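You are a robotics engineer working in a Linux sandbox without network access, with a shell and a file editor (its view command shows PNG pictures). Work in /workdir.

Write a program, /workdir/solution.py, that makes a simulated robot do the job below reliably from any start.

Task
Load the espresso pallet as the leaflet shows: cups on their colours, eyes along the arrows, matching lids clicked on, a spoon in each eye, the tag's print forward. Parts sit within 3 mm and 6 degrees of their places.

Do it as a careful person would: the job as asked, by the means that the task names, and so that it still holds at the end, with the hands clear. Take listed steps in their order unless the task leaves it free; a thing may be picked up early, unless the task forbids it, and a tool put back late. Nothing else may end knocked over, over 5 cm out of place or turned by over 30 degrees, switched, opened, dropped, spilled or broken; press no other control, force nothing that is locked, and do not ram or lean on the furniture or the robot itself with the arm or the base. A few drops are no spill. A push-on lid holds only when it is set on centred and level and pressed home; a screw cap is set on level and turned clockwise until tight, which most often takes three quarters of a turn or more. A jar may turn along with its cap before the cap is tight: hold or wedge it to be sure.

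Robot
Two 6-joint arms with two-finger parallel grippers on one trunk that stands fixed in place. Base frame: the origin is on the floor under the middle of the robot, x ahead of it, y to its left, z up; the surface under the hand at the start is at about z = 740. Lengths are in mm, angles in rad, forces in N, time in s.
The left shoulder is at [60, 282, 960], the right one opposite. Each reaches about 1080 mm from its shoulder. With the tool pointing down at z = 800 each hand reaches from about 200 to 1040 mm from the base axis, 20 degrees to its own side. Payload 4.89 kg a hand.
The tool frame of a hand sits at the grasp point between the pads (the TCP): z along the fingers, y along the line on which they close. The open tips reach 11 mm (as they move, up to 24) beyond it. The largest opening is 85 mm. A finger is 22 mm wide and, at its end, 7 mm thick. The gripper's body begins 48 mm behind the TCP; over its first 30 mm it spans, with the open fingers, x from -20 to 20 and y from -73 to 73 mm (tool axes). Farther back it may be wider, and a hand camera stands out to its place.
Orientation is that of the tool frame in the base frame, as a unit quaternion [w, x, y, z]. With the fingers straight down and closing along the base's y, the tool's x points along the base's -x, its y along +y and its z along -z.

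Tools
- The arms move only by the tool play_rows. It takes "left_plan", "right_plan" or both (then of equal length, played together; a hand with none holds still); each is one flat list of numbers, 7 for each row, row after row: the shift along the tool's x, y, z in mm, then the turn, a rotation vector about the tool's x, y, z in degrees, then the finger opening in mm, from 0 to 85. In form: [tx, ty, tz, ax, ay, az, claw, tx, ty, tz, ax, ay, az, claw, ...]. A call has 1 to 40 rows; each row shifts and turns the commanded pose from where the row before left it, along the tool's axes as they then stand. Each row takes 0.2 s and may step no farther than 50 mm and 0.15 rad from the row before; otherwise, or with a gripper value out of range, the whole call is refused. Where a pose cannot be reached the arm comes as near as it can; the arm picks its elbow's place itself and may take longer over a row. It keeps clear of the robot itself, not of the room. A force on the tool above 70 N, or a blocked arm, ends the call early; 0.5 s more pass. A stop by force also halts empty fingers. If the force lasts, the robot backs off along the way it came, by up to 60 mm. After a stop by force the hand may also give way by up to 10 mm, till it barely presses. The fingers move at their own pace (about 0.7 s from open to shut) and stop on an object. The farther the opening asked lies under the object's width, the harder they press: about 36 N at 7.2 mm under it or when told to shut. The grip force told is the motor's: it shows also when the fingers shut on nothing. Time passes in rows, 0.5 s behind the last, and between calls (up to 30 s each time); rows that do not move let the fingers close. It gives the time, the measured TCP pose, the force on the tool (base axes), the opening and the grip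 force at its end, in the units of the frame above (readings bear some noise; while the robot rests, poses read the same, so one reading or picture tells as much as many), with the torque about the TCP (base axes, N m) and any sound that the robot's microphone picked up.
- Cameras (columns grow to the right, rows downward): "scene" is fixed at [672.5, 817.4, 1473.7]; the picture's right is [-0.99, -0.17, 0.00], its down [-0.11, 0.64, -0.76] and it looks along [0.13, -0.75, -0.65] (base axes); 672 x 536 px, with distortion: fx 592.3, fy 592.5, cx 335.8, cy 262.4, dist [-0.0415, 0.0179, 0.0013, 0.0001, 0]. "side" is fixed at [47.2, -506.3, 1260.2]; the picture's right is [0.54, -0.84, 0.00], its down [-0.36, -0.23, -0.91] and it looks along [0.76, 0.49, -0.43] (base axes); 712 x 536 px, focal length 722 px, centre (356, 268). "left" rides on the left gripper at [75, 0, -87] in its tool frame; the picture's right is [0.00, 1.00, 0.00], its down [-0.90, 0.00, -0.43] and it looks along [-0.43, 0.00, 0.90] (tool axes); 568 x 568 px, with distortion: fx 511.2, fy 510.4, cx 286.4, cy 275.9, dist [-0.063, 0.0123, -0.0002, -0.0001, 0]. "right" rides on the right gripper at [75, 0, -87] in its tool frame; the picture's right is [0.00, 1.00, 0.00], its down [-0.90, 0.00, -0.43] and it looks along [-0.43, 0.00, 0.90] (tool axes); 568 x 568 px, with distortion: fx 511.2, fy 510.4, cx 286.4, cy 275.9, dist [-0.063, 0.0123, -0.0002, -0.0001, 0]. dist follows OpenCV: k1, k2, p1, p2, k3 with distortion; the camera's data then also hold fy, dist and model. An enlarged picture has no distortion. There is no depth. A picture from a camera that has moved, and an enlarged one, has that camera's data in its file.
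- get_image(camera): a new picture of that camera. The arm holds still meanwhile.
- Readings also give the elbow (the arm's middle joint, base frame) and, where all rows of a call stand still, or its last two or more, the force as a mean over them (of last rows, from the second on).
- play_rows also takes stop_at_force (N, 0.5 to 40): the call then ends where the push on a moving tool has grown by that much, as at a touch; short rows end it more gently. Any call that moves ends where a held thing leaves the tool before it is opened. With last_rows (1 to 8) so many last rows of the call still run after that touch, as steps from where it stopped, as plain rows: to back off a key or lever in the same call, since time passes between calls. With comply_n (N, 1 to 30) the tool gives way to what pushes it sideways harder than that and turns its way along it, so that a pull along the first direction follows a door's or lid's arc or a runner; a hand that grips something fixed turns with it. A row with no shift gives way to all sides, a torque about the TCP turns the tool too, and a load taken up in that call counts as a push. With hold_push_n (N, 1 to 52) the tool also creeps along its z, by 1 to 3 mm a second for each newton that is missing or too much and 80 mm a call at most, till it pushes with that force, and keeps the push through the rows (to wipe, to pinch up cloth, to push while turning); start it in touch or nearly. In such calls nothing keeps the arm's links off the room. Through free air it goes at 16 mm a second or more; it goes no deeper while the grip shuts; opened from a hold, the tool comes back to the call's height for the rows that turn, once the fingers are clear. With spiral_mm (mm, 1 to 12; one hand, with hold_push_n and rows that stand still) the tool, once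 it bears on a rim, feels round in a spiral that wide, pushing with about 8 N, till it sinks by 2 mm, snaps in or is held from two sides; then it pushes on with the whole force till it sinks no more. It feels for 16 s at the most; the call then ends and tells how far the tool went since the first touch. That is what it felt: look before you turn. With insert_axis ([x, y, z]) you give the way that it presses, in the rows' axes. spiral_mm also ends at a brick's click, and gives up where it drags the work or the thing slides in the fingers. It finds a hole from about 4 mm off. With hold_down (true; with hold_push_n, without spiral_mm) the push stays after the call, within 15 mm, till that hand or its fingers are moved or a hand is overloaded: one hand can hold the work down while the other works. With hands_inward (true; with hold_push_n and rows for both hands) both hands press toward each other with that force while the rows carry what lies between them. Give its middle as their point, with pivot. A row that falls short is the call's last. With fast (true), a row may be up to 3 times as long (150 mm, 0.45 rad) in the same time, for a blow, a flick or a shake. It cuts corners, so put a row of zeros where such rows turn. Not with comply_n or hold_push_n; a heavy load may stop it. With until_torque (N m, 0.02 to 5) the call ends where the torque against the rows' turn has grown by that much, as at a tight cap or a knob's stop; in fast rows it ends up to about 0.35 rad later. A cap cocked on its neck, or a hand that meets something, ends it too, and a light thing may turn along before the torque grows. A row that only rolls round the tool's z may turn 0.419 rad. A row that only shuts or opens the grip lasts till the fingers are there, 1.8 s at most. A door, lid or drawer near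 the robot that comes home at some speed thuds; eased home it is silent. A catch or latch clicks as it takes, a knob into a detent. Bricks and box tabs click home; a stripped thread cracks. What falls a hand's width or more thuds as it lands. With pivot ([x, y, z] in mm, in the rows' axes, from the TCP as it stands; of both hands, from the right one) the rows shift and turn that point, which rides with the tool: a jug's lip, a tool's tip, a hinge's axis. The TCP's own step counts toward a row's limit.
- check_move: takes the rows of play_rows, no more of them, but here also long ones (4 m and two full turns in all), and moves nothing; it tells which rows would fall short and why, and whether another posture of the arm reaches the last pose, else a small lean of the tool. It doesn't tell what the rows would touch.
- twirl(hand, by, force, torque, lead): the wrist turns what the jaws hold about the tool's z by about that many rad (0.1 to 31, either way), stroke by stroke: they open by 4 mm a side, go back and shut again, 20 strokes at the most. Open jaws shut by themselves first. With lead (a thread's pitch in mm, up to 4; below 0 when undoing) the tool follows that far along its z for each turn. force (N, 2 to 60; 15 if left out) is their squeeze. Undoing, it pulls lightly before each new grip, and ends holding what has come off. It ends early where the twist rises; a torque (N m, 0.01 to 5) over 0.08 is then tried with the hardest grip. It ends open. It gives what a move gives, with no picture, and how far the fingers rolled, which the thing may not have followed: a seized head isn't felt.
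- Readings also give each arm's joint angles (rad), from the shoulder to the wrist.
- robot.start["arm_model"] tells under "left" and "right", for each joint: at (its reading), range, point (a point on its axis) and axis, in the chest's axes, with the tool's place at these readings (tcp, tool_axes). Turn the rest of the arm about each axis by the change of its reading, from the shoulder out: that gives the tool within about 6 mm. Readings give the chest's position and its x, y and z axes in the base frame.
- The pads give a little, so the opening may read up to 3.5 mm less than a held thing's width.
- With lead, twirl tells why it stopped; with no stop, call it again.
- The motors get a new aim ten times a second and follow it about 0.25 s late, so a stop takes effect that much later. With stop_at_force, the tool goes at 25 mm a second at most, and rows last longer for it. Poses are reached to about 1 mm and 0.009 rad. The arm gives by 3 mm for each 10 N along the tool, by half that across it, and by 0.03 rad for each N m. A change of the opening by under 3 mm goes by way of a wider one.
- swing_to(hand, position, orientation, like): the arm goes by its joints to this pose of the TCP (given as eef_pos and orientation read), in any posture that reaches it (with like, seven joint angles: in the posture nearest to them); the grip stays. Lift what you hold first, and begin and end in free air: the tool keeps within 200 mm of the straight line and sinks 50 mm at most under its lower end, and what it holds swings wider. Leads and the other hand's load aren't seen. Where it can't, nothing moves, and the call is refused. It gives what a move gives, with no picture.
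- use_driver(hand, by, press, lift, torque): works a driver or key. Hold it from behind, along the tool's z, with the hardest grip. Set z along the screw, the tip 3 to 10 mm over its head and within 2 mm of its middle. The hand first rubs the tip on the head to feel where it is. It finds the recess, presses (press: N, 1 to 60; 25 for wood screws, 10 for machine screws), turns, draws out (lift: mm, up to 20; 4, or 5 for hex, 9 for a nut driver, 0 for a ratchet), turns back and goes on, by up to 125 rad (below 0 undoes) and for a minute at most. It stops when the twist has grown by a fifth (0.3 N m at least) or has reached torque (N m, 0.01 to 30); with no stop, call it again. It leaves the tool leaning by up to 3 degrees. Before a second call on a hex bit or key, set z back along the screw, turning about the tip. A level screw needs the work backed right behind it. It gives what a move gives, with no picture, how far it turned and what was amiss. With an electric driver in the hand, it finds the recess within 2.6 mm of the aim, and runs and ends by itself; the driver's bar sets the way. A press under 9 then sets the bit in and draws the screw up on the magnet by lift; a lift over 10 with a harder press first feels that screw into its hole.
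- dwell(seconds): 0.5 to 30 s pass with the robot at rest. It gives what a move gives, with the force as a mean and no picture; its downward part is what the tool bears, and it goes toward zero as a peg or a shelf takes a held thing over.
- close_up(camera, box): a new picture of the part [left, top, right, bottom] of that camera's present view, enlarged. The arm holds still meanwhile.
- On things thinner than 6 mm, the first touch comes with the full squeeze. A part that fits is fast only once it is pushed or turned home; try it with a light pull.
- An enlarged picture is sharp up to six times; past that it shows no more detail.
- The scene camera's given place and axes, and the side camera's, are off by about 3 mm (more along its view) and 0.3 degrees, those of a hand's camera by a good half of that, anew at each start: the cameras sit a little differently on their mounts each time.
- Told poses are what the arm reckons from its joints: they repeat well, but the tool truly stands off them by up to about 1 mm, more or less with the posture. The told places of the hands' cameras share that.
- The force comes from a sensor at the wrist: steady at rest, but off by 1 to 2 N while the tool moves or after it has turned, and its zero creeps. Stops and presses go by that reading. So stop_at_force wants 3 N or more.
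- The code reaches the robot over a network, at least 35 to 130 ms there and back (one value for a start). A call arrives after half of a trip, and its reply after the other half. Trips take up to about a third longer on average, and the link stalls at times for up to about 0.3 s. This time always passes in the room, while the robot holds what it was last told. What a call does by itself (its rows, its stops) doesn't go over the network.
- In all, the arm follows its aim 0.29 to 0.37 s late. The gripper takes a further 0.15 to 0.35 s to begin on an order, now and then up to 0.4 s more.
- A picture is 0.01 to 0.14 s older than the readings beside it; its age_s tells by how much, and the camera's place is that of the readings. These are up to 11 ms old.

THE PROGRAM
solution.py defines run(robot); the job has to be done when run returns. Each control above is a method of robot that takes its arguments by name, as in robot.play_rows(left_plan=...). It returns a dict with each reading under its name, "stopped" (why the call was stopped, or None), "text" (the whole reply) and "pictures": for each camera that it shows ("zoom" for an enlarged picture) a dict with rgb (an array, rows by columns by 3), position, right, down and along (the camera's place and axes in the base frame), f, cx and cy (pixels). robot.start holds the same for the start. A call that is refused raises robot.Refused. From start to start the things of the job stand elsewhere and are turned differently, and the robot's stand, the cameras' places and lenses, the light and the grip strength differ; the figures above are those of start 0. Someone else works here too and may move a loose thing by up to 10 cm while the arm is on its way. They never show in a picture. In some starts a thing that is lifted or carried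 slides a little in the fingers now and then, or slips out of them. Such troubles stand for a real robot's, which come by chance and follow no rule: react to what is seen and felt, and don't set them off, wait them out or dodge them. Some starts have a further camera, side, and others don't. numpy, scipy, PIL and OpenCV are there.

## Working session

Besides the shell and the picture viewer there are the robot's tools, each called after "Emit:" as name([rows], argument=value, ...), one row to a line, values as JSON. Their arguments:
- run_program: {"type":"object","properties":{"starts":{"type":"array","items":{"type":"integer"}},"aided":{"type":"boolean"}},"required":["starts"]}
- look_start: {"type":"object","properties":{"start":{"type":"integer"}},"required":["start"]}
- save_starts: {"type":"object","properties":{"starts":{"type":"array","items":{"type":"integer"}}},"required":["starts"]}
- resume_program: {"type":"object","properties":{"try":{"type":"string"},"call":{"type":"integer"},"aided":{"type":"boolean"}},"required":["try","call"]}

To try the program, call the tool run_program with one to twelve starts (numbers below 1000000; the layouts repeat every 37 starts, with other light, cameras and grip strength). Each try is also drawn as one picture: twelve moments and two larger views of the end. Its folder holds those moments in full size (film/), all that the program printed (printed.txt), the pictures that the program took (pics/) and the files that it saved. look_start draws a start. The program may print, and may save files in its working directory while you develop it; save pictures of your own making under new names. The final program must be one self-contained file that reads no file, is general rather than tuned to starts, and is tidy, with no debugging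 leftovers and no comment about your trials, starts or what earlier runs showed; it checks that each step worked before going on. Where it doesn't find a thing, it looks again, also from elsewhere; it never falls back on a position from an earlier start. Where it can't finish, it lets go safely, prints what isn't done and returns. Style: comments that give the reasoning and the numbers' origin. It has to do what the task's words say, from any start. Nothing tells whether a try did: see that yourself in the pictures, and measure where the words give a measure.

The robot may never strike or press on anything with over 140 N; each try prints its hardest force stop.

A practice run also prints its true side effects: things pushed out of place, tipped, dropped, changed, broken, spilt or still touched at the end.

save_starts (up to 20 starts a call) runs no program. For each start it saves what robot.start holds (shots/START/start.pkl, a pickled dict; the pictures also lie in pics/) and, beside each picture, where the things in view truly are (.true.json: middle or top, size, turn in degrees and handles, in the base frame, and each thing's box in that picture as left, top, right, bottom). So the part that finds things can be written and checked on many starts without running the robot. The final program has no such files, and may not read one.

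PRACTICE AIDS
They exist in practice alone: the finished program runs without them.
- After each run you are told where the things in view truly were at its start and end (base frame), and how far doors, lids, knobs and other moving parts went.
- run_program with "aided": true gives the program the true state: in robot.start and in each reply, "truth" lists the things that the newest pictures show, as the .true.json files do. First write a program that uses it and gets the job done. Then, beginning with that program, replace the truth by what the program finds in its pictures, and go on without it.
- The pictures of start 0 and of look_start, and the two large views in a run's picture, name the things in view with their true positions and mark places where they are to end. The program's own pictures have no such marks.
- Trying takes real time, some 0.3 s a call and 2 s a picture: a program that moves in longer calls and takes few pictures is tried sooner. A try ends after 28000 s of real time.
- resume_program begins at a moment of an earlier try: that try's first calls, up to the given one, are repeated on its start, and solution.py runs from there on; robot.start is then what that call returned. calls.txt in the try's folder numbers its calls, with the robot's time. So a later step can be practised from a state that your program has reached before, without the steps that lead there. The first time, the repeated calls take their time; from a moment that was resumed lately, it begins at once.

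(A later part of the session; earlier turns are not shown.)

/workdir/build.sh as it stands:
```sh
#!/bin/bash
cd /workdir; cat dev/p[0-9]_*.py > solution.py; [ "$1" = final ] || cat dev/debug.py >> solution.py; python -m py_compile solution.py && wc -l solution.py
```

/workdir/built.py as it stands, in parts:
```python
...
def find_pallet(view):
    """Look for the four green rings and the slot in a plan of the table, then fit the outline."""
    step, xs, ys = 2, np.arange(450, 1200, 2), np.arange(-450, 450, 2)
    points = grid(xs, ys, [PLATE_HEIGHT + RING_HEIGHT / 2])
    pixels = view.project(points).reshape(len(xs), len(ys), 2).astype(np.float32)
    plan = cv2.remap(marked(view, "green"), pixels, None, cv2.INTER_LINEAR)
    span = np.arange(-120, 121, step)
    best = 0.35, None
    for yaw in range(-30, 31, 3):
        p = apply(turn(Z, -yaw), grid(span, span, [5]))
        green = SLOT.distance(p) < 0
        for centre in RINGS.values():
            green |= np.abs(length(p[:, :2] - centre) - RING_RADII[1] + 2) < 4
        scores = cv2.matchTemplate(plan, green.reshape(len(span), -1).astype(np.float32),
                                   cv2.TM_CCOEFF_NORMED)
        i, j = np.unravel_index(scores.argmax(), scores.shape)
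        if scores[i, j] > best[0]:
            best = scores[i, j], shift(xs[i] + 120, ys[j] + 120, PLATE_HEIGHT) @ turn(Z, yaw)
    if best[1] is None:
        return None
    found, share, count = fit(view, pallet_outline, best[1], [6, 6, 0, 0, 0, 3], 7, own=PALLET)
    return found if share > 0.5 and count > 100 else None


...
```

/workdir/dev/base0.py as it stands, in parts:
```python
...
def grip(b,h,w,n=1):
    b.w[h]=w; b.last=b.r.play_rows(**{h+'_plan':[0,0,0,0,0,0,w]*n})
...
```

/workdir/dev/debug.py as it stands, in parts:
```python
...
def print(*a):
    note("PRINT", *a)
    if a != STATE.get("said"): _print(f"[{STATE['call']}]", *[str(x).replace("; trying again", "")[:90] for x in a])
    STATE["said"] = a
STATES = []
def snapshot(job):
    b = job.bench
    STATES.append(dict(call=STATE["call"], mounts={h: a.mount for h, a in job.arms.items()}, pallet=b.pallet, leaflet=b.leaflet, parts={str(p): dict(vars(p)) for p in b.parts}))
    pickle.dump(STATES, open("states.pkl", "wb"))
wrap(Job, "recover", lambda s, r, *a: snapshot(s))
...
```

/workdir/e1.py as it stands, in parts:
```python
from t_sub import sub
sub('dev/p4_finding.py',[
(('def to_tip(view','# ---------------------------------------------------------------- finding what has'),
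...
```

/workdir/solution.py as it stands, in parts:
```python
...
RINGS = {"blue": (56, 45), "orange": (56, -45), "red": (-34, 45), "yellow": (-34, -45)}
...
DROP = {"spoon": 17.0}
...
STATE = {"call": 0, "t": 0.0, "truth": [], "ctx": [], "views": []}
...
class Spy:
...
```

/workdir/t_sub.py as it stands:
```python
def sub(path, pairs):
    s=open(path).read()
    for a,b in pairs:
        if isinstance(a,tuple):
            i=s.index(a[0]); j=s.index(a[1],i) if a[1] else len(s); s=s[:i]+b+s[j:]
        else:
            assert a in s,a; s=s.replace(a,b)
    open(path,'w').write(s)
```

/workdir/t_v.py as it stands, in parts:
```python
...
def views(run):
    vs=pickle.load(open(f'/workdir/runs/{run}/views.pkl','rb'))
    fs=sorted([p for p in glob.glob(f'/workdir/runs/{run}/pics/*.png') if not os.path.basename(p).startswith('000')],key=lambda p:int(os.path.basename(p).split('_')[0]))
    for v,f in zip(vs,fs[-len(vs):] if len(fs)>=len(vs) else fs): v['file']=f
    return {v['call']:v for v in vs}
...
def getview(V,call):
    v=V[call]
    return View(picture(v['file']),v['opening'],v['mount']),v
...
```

```bash
cd /workdir && export OMP_NUM_THREADS=1 OPENBLAS_NUM_THREADS=1; python - <<'E'
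from t_sub import sub
sub('dev/p4_finding.py',[('''        scores = cv2.matchTemplate(plan, green.reshape(len(span), -1).astype(np.float32),
                                   cv2.TM_CCOEFF_NORMED)
''','''        # All of the pattern green scores 1; green beside it, as of a cloth, counts against.
        pattern = green / green.sum() - 2 * ~green / (~green).sum()
        scores = cv2.matchTemplate(plan, np.float32(pattern).reshape(len(span), -1), cv2.TM_CCORR)
''')])
sub('dev/debug.py',[('''    b = job.bench
    STATES''','''    b = job.bench
    if b is None: return
    STATES''')])
E
cat > t_114.py <<'E'
from t_v import *
import built
sc=[]
old=cv2.matchTemplate
def mt(*a):
    r=old(*a); sc.append(r.max()); return r
cv2.matchTemplate=mt
for r in sorted(glob.glob('runs/02[013]*/views.pkl')):
    run=r.split('/')[1]; V=views(run); out=[]
    tag=[t for v in V.values() for t in v['truth'] if t['name']=='batch tag'][0]; P=np.array(tag['centre'][:2])+(115,-220)
    for c in list(V)[:3]:
        view,v=getview(V,c); sc.clear(); f=find_pallet(view)
        out.append(f"{c}: {max(sc):.2f} "+('None' if f is None else f"{np.round(f[:2,3]-P,1)}"))
    print(run,' | '.join(out))
E
python t_114.py
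```

```text
020_start104 3: 0.88 [ 0.9 -1.2] | 5: 0.70 [ 1.4 -0.9] | 7: 0.89 [ 0.9 -0.6]
020_start78 3: 0.88 [-2.2 -1.3] | 5: 0.69 [-1.8 -1.3] | 7: 0.89 [-0.7 -0.6]
020_start79 3: 0.86 [ 0.4 -0.7] | 5: 0.69 [ 1.1 -1.6] | 7: 0.88 [ 0.3 -0.5]
020_start83 3: 0.89 [-0.7 -1.1] | 5: 0.84 [-0.6 -1.3] | 8: 0.71 [-0.2 -1.3]
020_start84 3: 0.86 [-1.3 -0.7] | 5: 0.69 [-1.3 -1.4] | 7: 0.90 [-1. -1.]
020_start87 3: 0.88 [-0.4 -1.2] | 5: 0.69 [-0.3 -2.1] | 7: 0.88 [-0.3 -1. ]
020_start89 3: 0.86 [ 0.7 -0.4] | 5: 0.72 [ 0.4 -0.5] | 7: 0.89 [0.8 0.2]
020_start92 3: 0.89 [-2.2  0.9] | 5: 0.69 [-3.   0.7] | 7: 0.90 [-1.2  0.5]
020_start93 3: 0.86 [-0.1  1.4] | 5: 0.81 [0.7 1.7] | 7: 0.69 [-0.4  0.8]
020_start94 3: 0.85 [-0.7 -1.6] | 6: 0.71 [-0.7 -0.6] | 8: 0.89 [-0.5 -0.5]
020_start95 3: 0.87 [-0.  -1.7] | 6: 0.69 [ 1.7 -0.5] | 8: 0.89 [ 0.9 -0.3]
020_start97 3: 0.86 [-1.3 -0.4] | 5: 0.69 [-0.9 -0.8] | 7: 0.88 [-0.5 -0.3]
021_start100 3: 0.86 [-1.1 -1.7] | 5: 0.69 [-1.2 -2.2] | 7: 0.88 [-0.4 -0.5]
021_start101 3: 0.89 [-2.6  0.5] | 5: 0.68 [-3.  0.] | 7: 0.89 [-1.1  0.2]
021_start102 3: 0.86 [-0.3 -2.1] | 5: 0.83 [ 0.8 -3.5] | 7: 0.69 [ 0.3 -2.7]
021_start103 3: 0.86 [2.4 0.3] | 5: 0.70 [2. 0.] | 7: 0.90 [1.3 0.3]
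021_start105 3: 0.85 [0.9 1.7] | 5: 0.72 [1.8 2. ] | 8: 0.69 [-0.1 -0.5]
021_start106 3: 0.87 [0.4 0.2] | 5: 0.69 [0.4 0.4] | 7: 0.87 [0.4 0.3]
021_start107 3: 0.88 [0.5 1.1] | 5: 0.70 [0.7 1.2] | 7: 0.90 [0.6 0.9]
021_start87 3: 0.88 [-0.5 -1.4] | 5: 0.69 [-0.2 -2.1] | 7: 0.88 [-0.3 -1. ]
021_start92 3: 0.89 [-2.2  0.9] | 5: 0.69 [-2.9  0.8] | 7: 0.90 [-1.1  0.6]
021_start93 3: 0.86 [-0.1  1.4] | 5: 0.82 [0.6 1.8] | 7: 0.69 [-0.4  0.8]
021_start98 3: 0.87 [ 0.9 -2.5] | 5: 0.69 [ 1.  -3.1] | 7: 0.88 [ 0.3 -1.6]
021_start99 3: 0.88 [-0.1 -0.7] | 5: 0.83 [-0.7 -0.9] | 7: 0.69 [-0.4  0.1]
023_start102 3: 0.86 [-0.2 -2.2] | 5: 0.69 [-0.1 -2.5] | 7: 0.88 [ 0.4 -1.1]
023_start108 3: 0.87 [-1.8 -0.8] | 5: 0.69 [-2.1  0.3] | 7: 0.88 [-0.8 -0.3]
023_start109 3: 0.85 [-0.2 -0.5] | 6: 0.70 [-0.6 -1.1] | 8: 0.87 [-0.4 -0. ]
023_start110 3: 0.88 [-1.7  2.4] | 5: 0.69 [-2.5  1.9] | 7: 0.90 [-1.   1.2]
023_start111 3: 0.87 [-0.9 -0.1] | 5: 0.69 [-1.2 -0.5] | 7: 0.87 [-0.1 -0.1]
023_start112 3: 0.85 [-1.9 -0.2] | 5: 0.69 [-2.  -0.6] | 7: 0.88 [-0.6 -0. ]
023_start113 3: 0.87 [-0.1 -0.2] | 5: 0.68 [0.1 0. ] | 7: 0.86 [ 0.2 -0.1]
023_start114 3: 0.90 [1.3 1.2] | 5: 0.84 [0.9 1.2] | 8: 0.51 [2.  2.3]
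023_start116 3: 0.87 [ 0.2 -0.7] | 5: 0.68 [ 1.  -1.3] | 7: 0.88 [ 0.5 -0.3]
023_start119 3: 0.87 [-1.4  0.2] | 5: 0.69 [-1.7 -0.1] | 7: 0.89 [-0.8 -0.1]
023_start120 3: 0.86 [-1.2  1.4] | 5: 0.84 [-2.   0.8] | 8: 0.74 [ 1.5 -0.1]
023_start80 3: 0.87 [0.7 0.6] | 5: 0.70 [0.7 0.5] | 7: 0.88 [0.4 0.5]
```

```bash
cd /workdir && for r in runs/010_* runs/02[013]_*; do awk -v r=$(basename $r) '/PRINT/ && /left the tool|slipped/{sub(/stopped in row/,"row"); print r, substr($0,1,14), $0}' $r/log.txt | sed -E 's/\[[ 0-9.]+\] PRINT//; s/: the held.*//' | cut -c1-100; done; cat s2a.py s2b.py; sed -n 1,60p t_drop.py
```

```text
010_start45 [ 23  53.1] PR  blue cup: row 3 (left hand)
010_start54 [192 358.7] PR  red spoon: it slipped out as it was lifted
010_start54 [220 406.2] PR  orange spoon: row 10 (right hand)
020_start78 [ 24  55.0] PR  blue cup: row 8 (left hand)
020_start78 [ 52 111.8] PR  orange cup: row 10 (left hand)
020_start89 [239 446.7] PR  yellow spoon: row 10 (right hand)
020_start94 [ 73 169.4] PR  blue lid: row 3 (right hand)
021_start102 [183 404.0] PR  orange lid: row 10 (right hand)
021_start102 [684 1148.7] P  red spoon: row 20 (left hand)
021_start102 [762 1317.0] P  yellow spoon: it slipped out as it was lifted; trying again
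021_start102 [803 1387.7] P  yellow spoon: row 12 (right hand)
023_start120 [155 310.4] PR  yellow cup: row 12 (left hand)
023_start120 [167 335.2] PR  yellow cup: row 2 (left hand)
DROPS=[(-150,106),(-150,-137),(-1,-161),(-45,-153),(-96,151)]
def test(job):
    b = job.bench
    b.pallet = b.pallet @ shift(-1, 0, 0)
    parts = b.spoons + [b.tag]
    for part, (x, y) in zip(parts, DROPS):
        part.last, part.frame = b.pallet[:3, 3] + (x, y, 0), None
    for part in parts:
        job.load(part)
DROPS=[(-132,108),(-132,-64),(-22,-179),(-33,-83),(-95,0)]
def test(job):
    b = job.bench
    b.pallet = b.pallet @ shift(-1, 0, 0)
    parts = b.spoons + [b.tag]
    for part, (x, y) in zip(parts, DROPS):
        part.last, part.frame = b.pallet[:3, 3] + (x, y, 0), None
    for part in parts:
        job.load(part)
from t_v import *
run=sys.argv[1]
V=views(run); ims=[]
for c,v in V.items():
    view,_=getview(V,c)
    if v['held'] is None and view.eye[2]>1000:
        im=(view.image**.8*255).astype(np.uint8).copy()
        for t in v['truth']:
            if t['name'] in('tasting spoon','batch tag') and t['tilt']>20:
                cv2.circle(im,tuple(view.project(t['centre']).astype(int)),60,(255,0,255),1)
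        cv2.putText(im,str(c),(5,25),0,.8,(255,255,0),2)
        ims.append(im)
sheet(ims[::2],3,500)
```

```bash
cd /workdir && cat > dev/drops.py <<'E'

# forced drops (practice only)
def start_drops(robot):
    rng = np.random.default_rng(int(robot.start["pictures"]["left"]["rgb"].astype(int).sum()) + DROP_SEED)
    names = [f"{c} {k}" for k in DROP_KINDS if k != "tag" for c in RINGS] + ["tag"] * ("tag" in DROP_KINDS) * 2
    STATE["drops"] = set(rng.choice(names, DROP_COUNT, replace=False)); STATE["rng"] = rng
_getattr = Spy.__getattr__
def dropping(self, name):
    call = _getattr(self, name)
    if name != "play_rows": return call
    def play(**k):
        if "drops" not in STATE: start_drops(self)
        h = "left" if "left_plan" in k else "right"
        arm = STATE["job"].arms[h]; rows = np.array(k[h + "_plan"]).reshape(-1, 7)
        if arm.part and str(arm.part) in STATE["drops"] and len(rows) >= 7 and len(k) == 1:
            STATE["drops"].discard(str(arm.part))
            n = int(STATE["rng"].integers(0, len(rows) - 1))
            rows = np.vstack([rows, [[0] * 7] * 3])[:n + 3]; rows[n:, 6] = min(arm.grip.width + 9, 85)
            rep = dict(call(**{h + "_plan": [float(x) for x in rows.ravel()]}))
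            rep["stopped"] = f"FORCED DROP row {n}"
            return rep
        return call(**k)
    return play
Spy.__getattr__ = dropping
E
cat > bd.sh <<'E'
#!/bin/bash
# bd.sh seed count kinds
./build.sh; cat dev/drops.py >> solution.py; echo "DROP_SEED, DROP_COUNT, DROP_KINDS = $1, $2, '$3'.split()" >> solution.py; python -m py_compile solution.py
E
chmod +x bd.sh; ./bd.sh 0 4 "cup lid spoon tag"
```

```text
2409 solution.py
```

Emit:
run_program(starts=[114,115,117,118,121,122,123,124,125,126,127,128], aided=true)

```text
start 114: the program ran to its end; ended at 609 s after 328 calls; force stops 0; side effects: none; picture: runs/024_start114/film.png
truly, at the start (base frame, mm): espresso cup middle [754.0, 282.0, 779.0], turned 1.0 degrees; tasting spoon middle [715.0, -15.0, 787.0], turned -90.0 degrees; espresso cup middle [836.0, 476.0, 771.0], turned 140.0 degrees; tasting spoon middle [715.0, -65.0, 787.0], turned -90.0 degrees; espresso cup middle [715.0, 505.0, 765.0], turned 112.0 degrees; tasting spoon middle [715.0, -115.0, 787.0], turned -90.0 degrees; espresso cup middle [618.0, 318.0, 771.0], turned -96.0 degrees; tasting spoon middle [715.0, -165.0, 787.0], turned -90.0 degrees; batch tag middle [700.0, 335.0, 766.0], turned -90.0 degrees; espresso lid middle [904.0, -227.0, 753.0], turned 168.0 degrees; espresso lid middle [646.0, -204.0, 752.0], turned 27.0 degrees; espresso lid middle [882.0, -39.0, 755.0], turned 21.0 degrees; espresso lid middle [649.0, -45.0, 753.0], turned 11.0 degrees; espresso pallet middle [815.0, 115.0, 765.0], turned -90.0 degrees; cup set board middle [800.0, 115.0, 768.0], turned -90.0 degrees
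truly, at the end (base frame, mm): espresso cup middle [870.0, 168.0, 799.0], turned 90.0 degrees; tasting spoon middle [871.0, 197.0, 809.0], turned 88.0 degrees; espresso cup middle [871.0, 61.0, 799.0], turned -88.0 degrees; tasting spoon middle [781.0, 197.0, 809.0], turned 90.0 degrees; espresso cup middle [781.0, 167.0, 799.0], turned 92.0 degrees; tasting spoon middle [872.0, 32.0, 809.0], turned -89.0 degrees; espresso cup middle [781.0, 62.0, 799.0], turned -90.0 degrees; tasting spoon middle [781.0, 33.0, 809.0], turned -91.0 degrees; batch tag middle [720.0, 115.0, 786.0], turned -90.0 degrees; espresso lid middle [870.0, 159.0, 829.0], turned -71.0 degrees; espresso lid middle [870.0, 70.0, 829.0], turned 141.0 degrees; espresso lid middle [782.0, 159.0, 829.0], turned 35.0 degrees; espresso lid middle [781.0, 71.0, 829.0], turned -4.0 degrees
[40] orange cup: FORCED DROP row 14
[86] orange lid: FORCED DROP row 2
[116] red cup: it lies otherwise than it seemed
[124] red cup: FORCED DROP row 3
[166] yellow cup: FORCED DROP row 6
calls 328 t 609.2 cpu 41

start 115: the program ran to its end; ended at 3330 s after 1653 calls; force stops 0; side effects: none; picture: runs/024_start115/film.png
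truly, at the start (base frame, mm): espresso cup middle [788.0, 195.0, 779.0], turned -83.0 degrees; tasting spoon middle [715.0, -115.0, 787.0], turned -90.0 degrees; espresso cup middle [887.0, 218.0, 779.0], turned -160.0 degrees; tasting spoon middle [715.0, -165.0, 787.0], turned -90.0 degrees; espresso cup middle [621.0, 81.0, 771.0], turned -176.0 degrees; tasting spoon middle [715.0, -215.0, 787.0], turned -90.0 degrees; espresso cup middle [981.0, 376.0, 771.0], turned 127.0 degrees; tasting spoon middle [715.0, -265.0, 787.0], turned -90.0 degrees; batch tag middle [700.0, 235.0, 766.0], turned -90.0 degrees; espresso lid middle [647.0, -309.0, 752.0], turned -3.0 degrees; espresso lid middle [767.0, -335.0, 752.0], turned 150.0 degrees; espresso lid middle [947.0, -252.0, 754.0], turned 41.0 degrees; espresso lid middle [650.0, -95.0, 753.0], turned 25.0 degrees; espresso pallet middle [815.0, 15.0, 765.0], turned -90.0 degrees; cup set board middle [800.0, 15.0, 768.0], turned -90.0 degrees
truly, at the end (base frame, mm): espresso cup middle [871.0, 67.0, 799.0], turned 89.0 degrees; tasting spoon middle [872.0, 97.0, 809.0], turned 90.0 degrees; espresso cup middle [872.0, -39.0, 799.0], turned -87.0 degrees; tasting spoon middle [781.0, 97.0, 809.0], turned 88.0 degrees; espresso cup middle [781.0, 68.0, 799.0], turned 91.0 degrees; tasting spoon middle [873.0, -69.0, 809.0], turned -88.0 degrees; espresso cup middle [781.0, -38.0, 799.0], turned -90.0 degrees; tasting spoon middle [781.0, -68.0, 809.0], turned -91.0 degrees; batch tag middle [720.0, 15.0, 786.0], turned -90.0 degrees; espresso lid middle [871.0, 59.0, 829.0], turned 132.0 degrees; espresso lid middle [831.0, -219.0, 755.0], turned 178.0 degrees; espresso lid middle [781.0, 59.0, 829.0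], turned 60.0 degrees; espresso lid middle [781.0, -30.0, 830.0], turned 40.0 degrees
[70] orange lid: the fingers met something
[73] orange lid: it lies otherwise than it seemed
[81] orange lid: FORCED DROP row 10
[119] orange lid: it doesn't go over the rim
[265] orange lid: the hand fell short of its pose
[294] orange lid: it doesn't go over the rim
[440] FAILED the orange lid can't be brought to its place
[485] red lid: it lies otherwise than it seemed
[493] red lid: FORCED DROP row 3
[522] yellow lid: FORCED DROP row 9
[595] yellow lid: it is no longer where it was
[692] yellow lid: it isn't to be seen
[1200] yellow lid: the hand fell short of its pose
[1297] yellow lid: it isn't to be seen
[1374] yellow lid: the hand fell short of its pose
[1416] yellow lid: no grip leads to its place
[1416] FAILED the yellow lid can't be brought to its place
[1485] orange spoon: FORCED DROP row 5
[1572] tag: stopped in row 10 (left hand): the held thing left the tool; the commanded pose is no
calls 1653 t 3330.3 cpu 238

start 117: the program ran to its end; ended at 674 s after 322 calls; force stops 0; side effects: none; picture: runs/024_start117/film.png
truly, at the start (base frame, mm): espresso cup middle [956.0, 438.0, 771.0], turned 97.0 degrees; tasting spoon middle [765.0, -115.0, 787.0], turned -90.0 degrees; espresso cup middle [923.0, 261.0, 779.0], turned -126.0 degrees; tasting spoon middle [765.0, -165.0, 787.0], turned -90.0 degrees; espresso cup middle [685.0, 268.0, 771.0], turned -98.0 degrees; tasting spoon middle [765.0, -215.0, 787.0], turned -90.0 degrees; espresso cup middle [660.0, 52.0, 771.0], turned -136.0 degrees; tasting spoon middle [765.0, -265.0, 787.0], turned -90.0 degrees; batch tag middle [750.0, 235.0, 766.0], turned -90.0 degrees; espresso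 lid middle [850.0, -135.0, 755.0], turned 88.0 degrees; espresso lid middle [778.0, -386.0, 747.0], turned -115.0 degrees; espresso lid middle [841.0, -245.0, 755.0], turned -159.0 degrees; espresso lid middle [677.0, -242.0, 747.0], turned 40.0 degrees
truly, at the end (base frame, mm): espresso cup middle [920.0, 68.0, 799.0], turned 91.0 degrees; tasting spoon middle [921.0, 97.0, 809.0], turned 87.0 degrees; espresso cup middle [920.0, -38.0, 799.0], turned -90.0 degrees; tasting spoon middle [831.0, 97.0, 809.0], turned 89.0 degrees; espresso cup middle [831.0, 68.0, 799.0], turned 89.0 degrees; tasting spoon middle [920.0, -67.0, 809.0], turned -91.0 degrees; espresso cup middle [830.0, -39.0, 799.0], turned -94.0 degrees; tasting spoon middle [828.0, -69.0, 809.0], turned -91.0 degrees; batch tag middle [771.0, 15.0, 786.0], turned -90.0 degrees; espresso lid middle [921.0, 59.0, 829.0], turned 103.0 degrees; espresso lid middle [920.0, -29.0, 829.0], turned -3.0 degrees; espresso lid middle [831.0, 59.0, 829.0], turned -130.0 degrees; espresso lid middle [807.0, -124.0, 755.0], turned -138.0 degrees
[58] blue lid: FORCED DROP row 0
[90] orange lid: FORCED DROP row 2
[171] yellow lid: FORCED DROP row 10
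[176] yellow lid: it lies otherwise than it seemed
[177] yellow lid: no grip leads to its place
[178] FAILED the yellow lid can't be brought to its place
[250] orange spoon: FORCED DROP row 10
[259] orange spoon: no grip leads to its place
[259] FAILED the orange spoon can't be brought to its place
calls 322 t 674.3 cpu 89

start 118: the program ran to its end; ended at 1309 s after 614 calls; force stops 0; side effects: none; picture: runs/024_start118/film.png
truly, at the start (base frame, mm): espresso cup middle [925.0, 226.0, 779.0], turned 18.0 degrees; tasting spoon middle [715.0, -165.0, 787.0], turned -90.0 degrees; espresso cup middle [682.0, 271.0, 779.0], turned -61.0 degrees; tasting spoon middle [715.0, -215.0, 787.0], turned -90.0 degrees; espresso cup middle [644.0, 28.0, 776.0], turned 35.0 degrees; tasting spoon middle [715.0, -265.0, 787.0], turned -90.0 degrees; espresso cup middle [803.0, 166.0, 779.0], turned 16.0 degrees; tasting spoon middle [715.0, -315.0, 787.0], turned -90.0 degrees; batch tag middle [700.0, 185.0, 766.0], turned -90.0 degrees; espresso lid middle [886.0, -229.0, 755.0], turned 81.0 degrees; espresso lid middle [648.0, -255.0, 753.0], turned -39.0 degrees; espresso lid middle [633.0, -98.0, 751.0], turned -147.0 degrees; espresso lid middle [793.0, -455.0, 747.0], turned 47.0 degrees; espresso pallet middle [815.0, -35.0, 765.0], turned -90.0 degrees; cup set board middle [800.0, -35.0, 768.0], turned -90.0 degrees
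truly, at the end (base frame, mm): espresso cup middle [871.0, 19.0, 799.0], turned 90.0 degrees; tasting spoon middle [871.0, 48.0, 809.0], turned 90.0 degrees; espresso cup middle [871.0, -88.0, 799.0], turned -89.0 degrees; tasting spoon middle [715.0, -215.0, 787.0], turned -90.0 degrees; espresso cup middle [690.0, 100.0, 779.0], turned -2.0 degrees; tasting spoon middle [871.0, -117.0, 809.0], turned -91.0 degrees; espresso cup middle [781.0, -89.0, 799.0], turned -91.0 degrees; tasting spoon middle [780.0, -119.0, 809.0], turned -92.0 degrees; batch tag middle [700.0, 185.0, 766.0], turned -90.0 degrees; espresso lid middle [955.0, -21.0, 754.0], turned 177.0 degrees; espresso lid middle [871.0, -79.0, 829.0], turned -144.0 degrees; espresso lid middle [633.0, -98.0, 751.0], turned -147.0 degrees; espresso lid middle [781.0, -81.0, 829.0], turned 73.0 degrees
[55] blue lid: FORCED DROP row 6
[58] blue lid: no grip leads to its place
[58] FAILED the blue lid can't be brought to its place
[88] red cup: FORCED DROP row 6
[121] red cup: it isn't to be seen
[371] red cup: the hand fell short of its pose
[374] red cup: it isn't to be seen
[409] red cup: the hand fell short of its pose
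[411] red cup: it isn't to be seen
[475] FAILED the red cup can't be brought to its place
[501] yellow lid: FORCED DROP row 1
[610] tag: no grip leads to its place
[610] FAILED the tag can't be brought to its place
calls 614 t 1309.3 cpu 132

start 121: the program ran to its end; ended at 890 s after 449 calls; force stops 0; side effects: none; picture: runs/024_start121/film.png
truly, at the start (base frame, mm): espresso cup middle [766.0, 361.0, 771.0], turned -110.0 degrees; tasting spoon middle [765.0, -165.0, 787.0], turned -90.0 degrees; espresso cup middle [960.0, 266.0, 779.0], turned -80.0 degrees; tasting spoon middle [765.0, -215.0, 787.0], turned -90.0 degrees; espresso cup middle [681.0, 44.0, 771.0], turned 133.0 degrees; tasting spoon middle [765.0, -265.0, 787.0], turned -90.0 degrees; espresso cup middle [867.0, 123.0, 779.0], turned -105.0 degrees; tasting spoon middle [765.0, -315.0, 787.0], turned -90.0 degrees; batch tag middle [750.0, 185.0, 766.0], turned -90.0 degrees; espresso lid middle [769.0, -368.0, 755.0], turned 88.0 degrees; espresso lid middle [974.0, -355.0, 754.0], turned -149.0 degrees; espresso lid middle [948.0, -251.0, 755.0], turned -133.0 degrees; espresso lid middle [687.0, -169.0, 752.0], turned -11.0 degrees
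truly, at the end (base frame, mm): espresso cup middle [922.0, 18.0, 799.0], turned 90.0 degrees; tasting spoon middle [922.0, 48.0, 809.0], turned 88.0 degrees; espresso cup middle [921.0, -88.0, 799.0], turned -89.0 degrees; tasting spoon middle [830.0, 48.0, 809.0], turned 87.0 degrees; espresso cup middle [830.0, 19.0, 799.0], turned 90.0 degrees; tasting spoon middle [921.0, -118.0, 809.0], turned -90.0 degrees; espresso cup middle [831.0, -89.0, 799.0], turned -90.0 degrees; tasting spoon middle [831.0, -118.0, 809.0], turned -92.0 degrees; batch tag middle [770.0, -35.0, 786.0], turned -90.0 degrees; espresso lid middle [922.0, 10.0, 829.0], turned 73.0 degrees; espresso lid middle [920.0, -80.0, 829.0], turned -89.0 degrees; espresso lid middle [830.0, 10.0, 829.0], turned -103.0 degrees; espresso lid middle [831.0, -80.0, 829.0], turned -11.0 degrees
[40] orange cup: FORCED DROP row 1
[187] blue spoon: FORCED DROP row 10
[253] red spoon: FORCED DROP row 21
[265] red spoon: the fingers missed it
[372] tag: FORCED DROP row 0
[393] tag: the fingers missed it
[401] tag: it is no longer where it was
[412] tag: the fingers missed it
calls 449 t 889.9 cpu 138

start 122: the program ran to its end; ended at 3652 s after 1558 calls; force stops 0; side effects: none; picture: runs/024_start122/film.png
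truly, at the start (base frame, mm): espresso cup middle [825.0, 171.0, 779.0], turned -8.0 degrees; tasting spoon middle [715.0, -115.0, 787.0], turned -90.0 degrees; espresso cup middle [892.0, 406.0, 759.0], turned 163.0 degrees; tasting spoon middle [715.0, -165.0, 787.0], turned -90.0 degrees; espresso cup middle [675.0, 379.0, 771.0], turned 55.0 degrees; tasting spoon middle [715.0, -215.0, 787.0], turned -90.0 degrees; espresso cup middle [996.0, 308.0, 771.0], turned -114.0 degrees; tasting spoon middle [715.0, -265.0, 787.0], turned -90.0 degrees; batch tag middle [700.0, 235.0, 766.0], turned -90.0 degrees; espresso lid middle [604.0, -175.0, 747.0], turned 151.0 degrees; espresso lid middle [784.0, -394.0, 747.0], turned -15.0 degrees; espresso lid middle [929.0, -143.0, 755.0], turned -7.0 degrees; espresso lid middle [887.0, -303.0, 755.0], turned 93.0 degrees; espresso pallet middle [815.0, 15.0, 765.0], turned -90.0 degrees; cup set board middle [800.0, 15.0, 768.0], turned -90.0 degrees
truly, at the end (base frame, mm): espresso cup middle [871.0, 70.0, 799.0], turned 90.0 degrees; tasting spoon middle [871.0, 99.0, 809.0], turned 89.0 degrees; espresso cup middle [872.0, -38.0, 799.0], turned -92.0 degrees; tasting spoon middle [715.0, -165.0, 787.0], turned -90.0 degrees; espresso cup middle [-594.0, 1251.0, 20.0], turned 164.0 degrees; tasting spoon middle [870.0, -68.0, 809.0], turned -94.0 degrees; espresso cup middle [834.0, 13.0, 802.0], turned -64.0 degrees; tasting spoon middle [715.0, -265.0, 787.0], turned -90.0 degrees; batch tag middle [721.0, 15.0, 786.0], turned -90.0 degrees; espresso lid middle [871.0, 61.0, 829.0], turned -163.0 degrees; espresso lid middle [872.0, -30.0, 829.0], turned 43.0 degrees; espresso lid middle [929.0, -143.0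, 755.0], turned -7.0 degrees; espresso lid middle [887.0, -303.0, 755.0], turned 93.0 degrees
[89] orange lid: FORCED DROP row 2
[121] red cup: FORCED DROP row 0
[217] red cup: it isn't to be seen
[447] red cup: the hand fell short of its pose
[542] red cup: it isn't to be seen
[884] red cup: the hand fell short of its pose
[1056] red cup: it isn't to be seen
[1276] red cup: the hand fell short of its pose
[1373] red cup: it isn't to be seen
[1373] FAILED the red cup can't be brought to its place
[1379] yellow cup: it lies otherwise than it seemed
[1389] yellow cup: FORCED DROP row 11
[1487] yellow cup: no grip leads to its place
[1487] FAILED the yellow cup can't be brought to its place
calls 1558 t 3652.1 cpu 330

start 123: the program ran to its end; ended at 924 s after 451 calls; force stops 0; side effects: none; picture: runs/024_start123/film.png
truly, at the start (base frame, mm): espresso cup middle [840.0, 159.0, 779.0], turned 19.0 degrees; tasting spoon middle [715.0, -165.0, 787.0], turned -90.0 degrees; espresso cup middle [985.0, 307.0, 760.0], turned -32.0 degrees; tasting spoon middle [715.0, -215.0, 787.0], turned -90.0 degrees; espresso cup middle [786.0, 292.0, 779.0], turned 98.0 degrees; tasting spoon middle [715.0, -265.0, 787.0], turned -90.0 degrees; espresso cup middle [679.0, 289.0, 779.0], turned -142.0 degrees; tasting spoon middle [715.0, -315.0, 787.0], turned -90.0 degrees; batch tag middle [700.0, 185.0, 766.0], turned -90.0 degrees; espresso lid middle [626.0, -211.0, 747.0], turned -163.0 degrees; espresso lid middle [764.0, -379.0, 753.0], turned 80.0 degrees; espresso lid middle [888.0, -334.0, 755.0], turned -36.0 degrees; espresso lid middle [647.0, -48.0, 753.0], turned -132.0 degrees; espresso pallet middle [815.0, -35.0, 765.0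], turned -90.0 degrees; cup set board middle [800.0, -35.0, 768.0], turned -90.0 degrees
truly, at the end (base frame, mm): espresso cup middle [871.0, 18.0, 799.0], turned 92.0 degrees; tasting spoon middle [870.0, 48.0, 809.0], turned 90.0 degrees; espresso cup middle [756.0, 144.0, 773.0], turned -160.0 degrees; tasting spoon middle [782.0, 47.0, 809.0], turned 90.0 degrees; espresso cup middle [781.0, 18.0, 799.0], turned 88.0 degrees; tasting spoon middle [715.0, -265.0, 787.0], turned -90.0 degrees; espresso cup middle [780.0, -90.0, 799.0], turned -91.0 degrees; tasting spoon middle [780.0, -119.0, 809.0], turned -90.0 degrees; batch tag middle [720.0, -35.0, 786.0], turned -90.0 degrees; espresso lid middle [871.0, 10.0, 829.0], turned -161.0 degrees; espresso lid middle [764.0, -379.0, 753.0], turned 80.0 degrees; espresso lid middle [825.0, -40.0, 775.0], turned 62.0 degrees; espresso lid middle [780.0, -81.0, 829.0], turned -132.0 degrees
[40] orange cup: FORCED DROP row 6
[48] orange cup: it lies otherwise than it seemed
[60] orange cup: it met something on its way down
[138] FAILED the orange cup can't be brought to its place
[207] red lid: FORCED DROP row 11
[210] red lid: no grip leads to its place
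[210] FAILED the red lid can't be brought to its place
[237] blue spoon: FORCED DROP row 24
[257] blue spoon: it isn't held out as it seemed
[378] tag: FORCED DROP row 1
[422] tag: it is no longer where it was
calls 451 t 923.5 cpu 190

start 124: the program ran to its end; ended at 844 s after 422 calls; force stops 0; side effects: none; picture: runs/024_start124/film.png
truly, at the start (base frame, mm): espresso cup middle [787.0, 399.0, 771.0], turned 91.0 degrees; tasting spoon middle [715.0, -115.0, 787.0], turned -90.0 degrees; espresso cup middle [776.0, 207.0, 779.0], turned -122.0 degrees; tasting spoon middle [715.0, -165.0, 787.0], turned -90.0 degrees; espresso cup middle [899.0, 171.0, 779.0], turned 146.0 degrees; tasting spoon middle [715.0, -215.0, 787.0], turned -90.0 degrees; espresso cup middle [1043.0, 282.0, 771.0], turned 165.0 degrees; tasting spoon middle [715.0, -265.0, 787.0], turned -90.0 degrees; batch tag middle [700.0, 235.0, 766.0], turned -90.0 degrees; espresso lid middle [933.0, -288.0, 755.0], turned -169.0 degrees; espresso lid middle [648.0, -226.0, 753.0], turned 102.0 degrees; espresso lid middle [844.0, -360.0, 747.0], turned 72.0 degrees; espresso lid middle [649.0, -42.0, 753.0], turned 32.0 degrees; espresso pallet middle [815.0, 15.0, 765.0], turned -90.0 degrees; cup set board middle [800.0, 15.0, 768.0], turned -90.0 degrees
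truly, at the end (base frame, mm): espresso cup middle [871.0, 68.0, 799.0], turned 91.0 degrees; tasting spoon middle [870.0, 96.0, 809.0], turned 89.0 degrees; espresso cup middle [872.0, -39.0, 799.0], turned -90.0 degrees; tasting spoon middle [781.0, 97.0, 809.0], turned 89.0 degrees; espresso cup middle [781.0, 68.0, 799.0], turned 89.0 degrees; tasting spoon middle [871.0, -68.0, 809.0], turned -91.0 degrees; espresso cup middle [780.0, -39.0, 799.0], turned -90.0 degrees; tasting spoon middle [780.0, -68.0, 809.0], turned -89.0 degrees; batch tag middle [815.0, 249.0, 766.0], turned 106.0 degrees; espresso lid middle [871.0, 59.0, 829.0], turned -138.0 degrees; espresso lid middle [872.0, -30.0, 829.0], turned -18.0 degrees; espresso lid middle [781.0, 59.0, 829.0], turned 160.0 degrees; espresso lid middle [780.0, -30.0, 829.0], turned 46.0 degrees
[110] yellow cup: FORCED DROP row 6
[137] red lid: FORCED DROP row 0
[257] yellow spoon: FORCED DROP row 8
[270] tag: FORCED DROP row 5
[412] FAILED the tag can't be brought to its place
calls 422 t 844.3 cpu 131

start 125: the program ran to its end; ended at 482 s after 260 calls; force stops 0; side effects: none; picture: runs/024_start125/film.png
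truly, at the start (base frame, mm): espresso cup middle [615.0, 251.0, 771.0], turned 84.0 degrees; tasting spoon middle [715.0, -15.0, 787.0], turned -90.0 degrees; espresso cup middle [1014.0, 375.0, 759.0], turned 75.0 degrees; tasting spoon middle [715.0, -65.0, 787.0], turned -90.0 degrees; espresso cup middle [712.0, 429.0, 779.0], turned 166.0 degrees; tasting spoon middle [715.0, -115.0, 787.0], turned -90.0 degrees; espresso cup middle [828.0, 294.0, 779.0], turned -14.0 degrees; tasting spoon middle [715.0, -165.0, 787.0], turned -90.0 degrees; batch tag middle [700.0, 335.0, 766.0], turned -90.0 degrees; espresso lid middle [650.0, -265.0, 747.0], turned 150.0 degrees; espresso lid middle [867.0, -38.0, 755.0], turned -169.0 degrees; espresso lid middle [871.0, -232.0, 753.0], turned 77.0 degrees; espresso lid middle [643.0, 96.0, 752.0], turned 31.0 degrees; espresso pallet middle [815.0, 115.0, 765.0], turned -90.0 degrees
truly, at the end (base frame, mm): espresso cup middle [871.0, 169.0, 799.0], turned 91.0 degrees; tasting spoon middle [871.0, 199.0, 809.0], turned 91.0 degrees; espresso cup middle [1014.0, 375.0, 759.0], turned 75.0 degrees; tasting spoon middle [781.0, 197.0, 809.0], turned 89.0 degrees; espresso cup middle [781.0, 167.0, 799.0], turned 90.0 degrees; tasting spoon middle [715.0, -115.0, 787.0], turned -90.0 degrees; espresso cup middle [780.0, 63.0, 799.0], turned -91.0 degrees; tasting spoon middle [780.0, 33.0, 809.0], turned -89.0 degrees; batch tag middle [718.0, 116.0, 786.0], turned -90.0 degrees; espresso lid middle [872.0, 160.0, 829.0], turned -164.0 degrees; espresso lid middle [867.0, -38.0, 755.0], turned -169.0 degrees; espresso lid middle [781.0, 159.0, 829.0], turned 157.0 degrees; espresso lid middle [780.0, 71.0, 829.0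], turned 15.0 degrees
[33] orange cup: no grip leads to its place
[33] FAILED the orange cup can't be brought to its place
[93] red lid: FORCED DROP row 20
[107] red lid: it lies otherwise than it seemed
[213] tag: FORCED DROP row 0
calls 260 t 481.9 cpu 42

start 126: the program ran to its end; ended at 1267 s after 601 calls; force stops 0; side effects: none; picture: runs/024_start126/film.png
truly, at the start (base frame, mm): espresso cup middle [771.0, 130.0, 779.0], turned -180.0 degrees; tasting spoon middle [715.0, -165.0, 787.0], turned -90.0 degrees; espresso cup middle [993.0, 301.0, 771.0], turned -40.0 degrees; tasting spoon middle [715.0, -215.0, 787.0], turned -90.0 degrees; espresso cup middle [634.0, 57.0, 771.0], turned 85.0 degrees; tasting spoon middle [715.0, -265.0, 787.0], turned -90.0 degrees; espresso cup middle [773.0, 317.0, 771.0], turned -112.0 degrees; tasting spoon middle [715.0, -315.0, 787.0], turned -90.0 degrees; batch tag middle [700.0, 185.0, 766.0], turned -90.0 degrees; espresso lid middle [651.0, -343.0, 753.0], turned 9.0 degrees; espresso lid middle [648.0, -146.0, 753.0], turned 88.0 degrees; espresso lid middle [906.0, -255.0, 755.0], turned -101.0 degrees; espresso lid middle [790.0, -362.0, 755.0], turned -62.0 degrees; espresso pallet middle [815.0, -35.0, 765.0], turned -90.0 degrees; cup set board middle [800.0, -35.0, 768.0], turned -90.0 degrees
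truly, at the end (base frame, mm): espresso cup middle [872.0, 19.0, 799.0], turned 90.0 degrees; tasting spoon middle [872.0, 48.0, 809.0], turned 90.0 degrees; espresso cup middle [871.0, -89.0, 799.0], turned -90.0 degrees; tasting spoon middle [782.0, 48.0, 809.0], turned 85.0 degrees; espresso cup middle [781.0, 19.0, 799.0], turned 89.0 degrees; tasting spoon middle [871.0, -119.0, 809.0], turned -92.0 degrees; espresso cup middle [781.0, -88.0, 799.0], turned -89.0 degrees; tasting spoon middle [781.0, -118.0, 809.0], turned -89.0 degrees; batch tag middle [720.0, -36.0, 786.0], turned -90.0 degrees; espresso lid middle [862.0, -29.0, 798.0], turned 106.0 degrees; espresso lid middle [871.0, -81.0, 829.0], turned -2.0 degrees; espresso lid middle [817.0, -36.0, 775.0], turned 79.0 degrees; espresso lid middle [781.0, -80.0, 829.0], turned -47.0 degrees
[55] blue lid: FORCED DROP row 17
[86] blue lid: it is no longer where it was
[342] blue lid: it lies otherwise than it seemed
[343] blue lid: no grip leads to its place
[343] FAILED the blue lid can't be brought to its place
[373] red cup: FORCED DROP row 7
[444] red lid: FORCED DROP row 7
[447] red lid: no grip leads to its place
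[447] FAILED the red lid can't be brought to its place
[494] red spoon: FORCED DROP row 1
calls 601 t 1267.3 cpu 150

start 127: the program ran to its end; ended at 1301 s after 540 calls; force stops 0; side effects: none; picture: runs/024_start127/film.png
truly, at the start (base frame, mm): espresso cup middle [771.0, 280.0, 779.0], turned -180.0 degrees; tasting spoon middle [715.0, -15.0, 787.0], turned -90.0 degrees; espresso cup middle [917.0, 423.0, 779.0], turned 146.0 degrees; tasting spoon middle [715.0, -65.0, 787.0], turned -90.0 degrees; espresso cup middle [698.0, 513.0, 764.0], turned 104.0 degrees; tasting spoon middle [715.0, -115.0, 787.0], turned -90.0 degrees; espresso cup middle [846.0, 292.0, 779.0], turned 90.0 degrees; tasting spoon middle [715.0, -165.0, 787.0], turned -90.0 degrees; batch tag middle [700.0, 335.0, 766.0], turned -90.0 degrees; espresso lid middle [893.0, -184.0, 755.0], turned -113.0 degrees; espresso lid middle [838.0, -302.0, 747.0], turned -4.0 degrees; espresso lid middle [702.0, -237.0, 752.0], turned -55.0 degrees; espresso lid middle [627.0, -135.0, 747.0], turned 25.0 degrees; espresso pallet middle [815.0, 115.0, 765.0], turned -90.0 degrees; cup set board middle [800.0, 115.0, 768.0], turned -90.0 degrees
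truly, at the end (base frame, mm): espresso cup middle [871.0, 168.0, 799.0], turned 91.0 degrees; tasting spoon middle [871.0, 198.0, 809.0], turned 91.0 degrees; espresso cup middle [871.0, 61.0, 799.0], turned -90.0 degrees; tasting spoon middle [859.0, -121.0, 755.0], turned 83.0 degrees; espresso cup middle [781.0, 170.0, 799.0], turned 89.0 degrees; tasting spoon middle [872.0, 32.0, 809.0], turned -91.0 degrees; espresso cup middle [781.0, 61.0, 799.0], turned -91.0 degrees; tasting spoon middle [781.0, 31.0, 809.0], turned -92.0 degrees; batch tag middle [720.0, 115.0, 786.0], turned -90.0 degrees; espresso lid middle [871.0, 160.0, 829.0], turned -80.0 degrees; espresso lid middle [871.0, 70.0, 829.0], turned 26.0 degrees; espresso lid middle [781.0, 161.0, 829.0], turned 63.0 degrees; espresso lid middle [782.0, 69.0, 829.0], turned 40.0 degrees
[24] blue cup: FORCED DROP row 14
[104] red cup: it lies otherwise than it seemed
[207] red spoon: FORCED DROP row 20
[218] red spoon: it is no longer where it was
[318] red spoon: it slipped out as it was lifted
[322] red spoon: it is no longer where it was
[372] red spoon: it doesn't go into its slot
[398] FAILED the red spoon can't be brought to its place
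[458] tag: FORCED DROP row 5
[466] tag: it lies otherwise than it seemed
calls 540 t 1300.7 cpu 352

start 128: the program ran to its end; ended at 667 s after 331 calls; force stops 0; side effects: none; picture: runs/024_start128/film.png
truly, at the start (base frame, mm): espresso cup middle [701.0, 471.0, 771.0], turned 166.0 degrees; tasting spoon middle [715.0, -65.0, 787.0], turned -90.0 degrees; espresso cup middle [830.0, 294.0, 779.0], turned -155.0 degrees; tasting spoon middle [715.0, -115.0, 787.0], turned -90.0 degrees; espresso cup middle [1059.0, 355.0, 771.0], turned 136.0 degrees; tasting spoon middle [715.0, -165.0, 787.0], turned -90.0 degrees; espresso cup middle [928.0, 267.0, 779.0], turned 5.0 degrees; tasting spoon middle [715.0, -215.0, 787.0], turned -90.0 degrees; batch tag middle [700.0, 285.0, 766.0], turned -90.0 degrees; espresso lid middle [834.0, -187.0, 755.0], turned -107.0 degrees; espresso lid middle [1069.0, -236.0, 747.0], turned 82.0 degrees; espresso lid middle [890.0, -100.0, 755.0], turned -90.0 degrees; espresso lid middle [644.0, 98.0, 752.0], turned 75.0 degrees; espresso pallet middle [815.0, 65.0, 765.0], turned -90.0 degrees; cup set board middle [800.0, 65.0, 768.0], turned -90.0 degrees
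truly, at the end (base frame, mm): espresso cup middle [871.0, 117.0, 799.0], turned 90.0 degrees; tasting spoon middle [870.0, 147.0, 809.0], turned 90.0 degrees; espresso cup middle [872.0, 11.0, 799.0], turned -90.0 degrees; tasting spoon middle [781.0, 147.0, 809.0], turned 89.0 degrees; espresso cup middle [781.0, 117.0, 799.0], turned 90.0 degrees; tasting spoon middle [872.0, -18.0, 809.0], turned -90.0 degrees; espresso cup middle [781.0, 11.0, 799.0], turned -88.0 degrees; tasting spoon middle [782.0, -19.0, 809.0], turned -84.0 degrees; batch tag middle [720.0, 65.0, 786.0], turned -90.0 degrees; espresso lid middle [871.0, 109.0, 829.0], turned 167.0 degrees; espresso lid middle [872.0, 20.0, 829.0], turned 112.0 degrees; espresso lid middle [781.0, 109.0, 829.0], turned -90.0 degrees; espresso lid middle [780.0, 19.0, 829.0], turned 65.0 degrees
[75] blue lid: FORCED DROP row 4
[177] yellow lid: FORCED DROP row 0
[267] yellow spoon: FORCED DROP row 1
[300] tag: FORCED DROP row 1
calls 331 t 667.1 cpu 76
```

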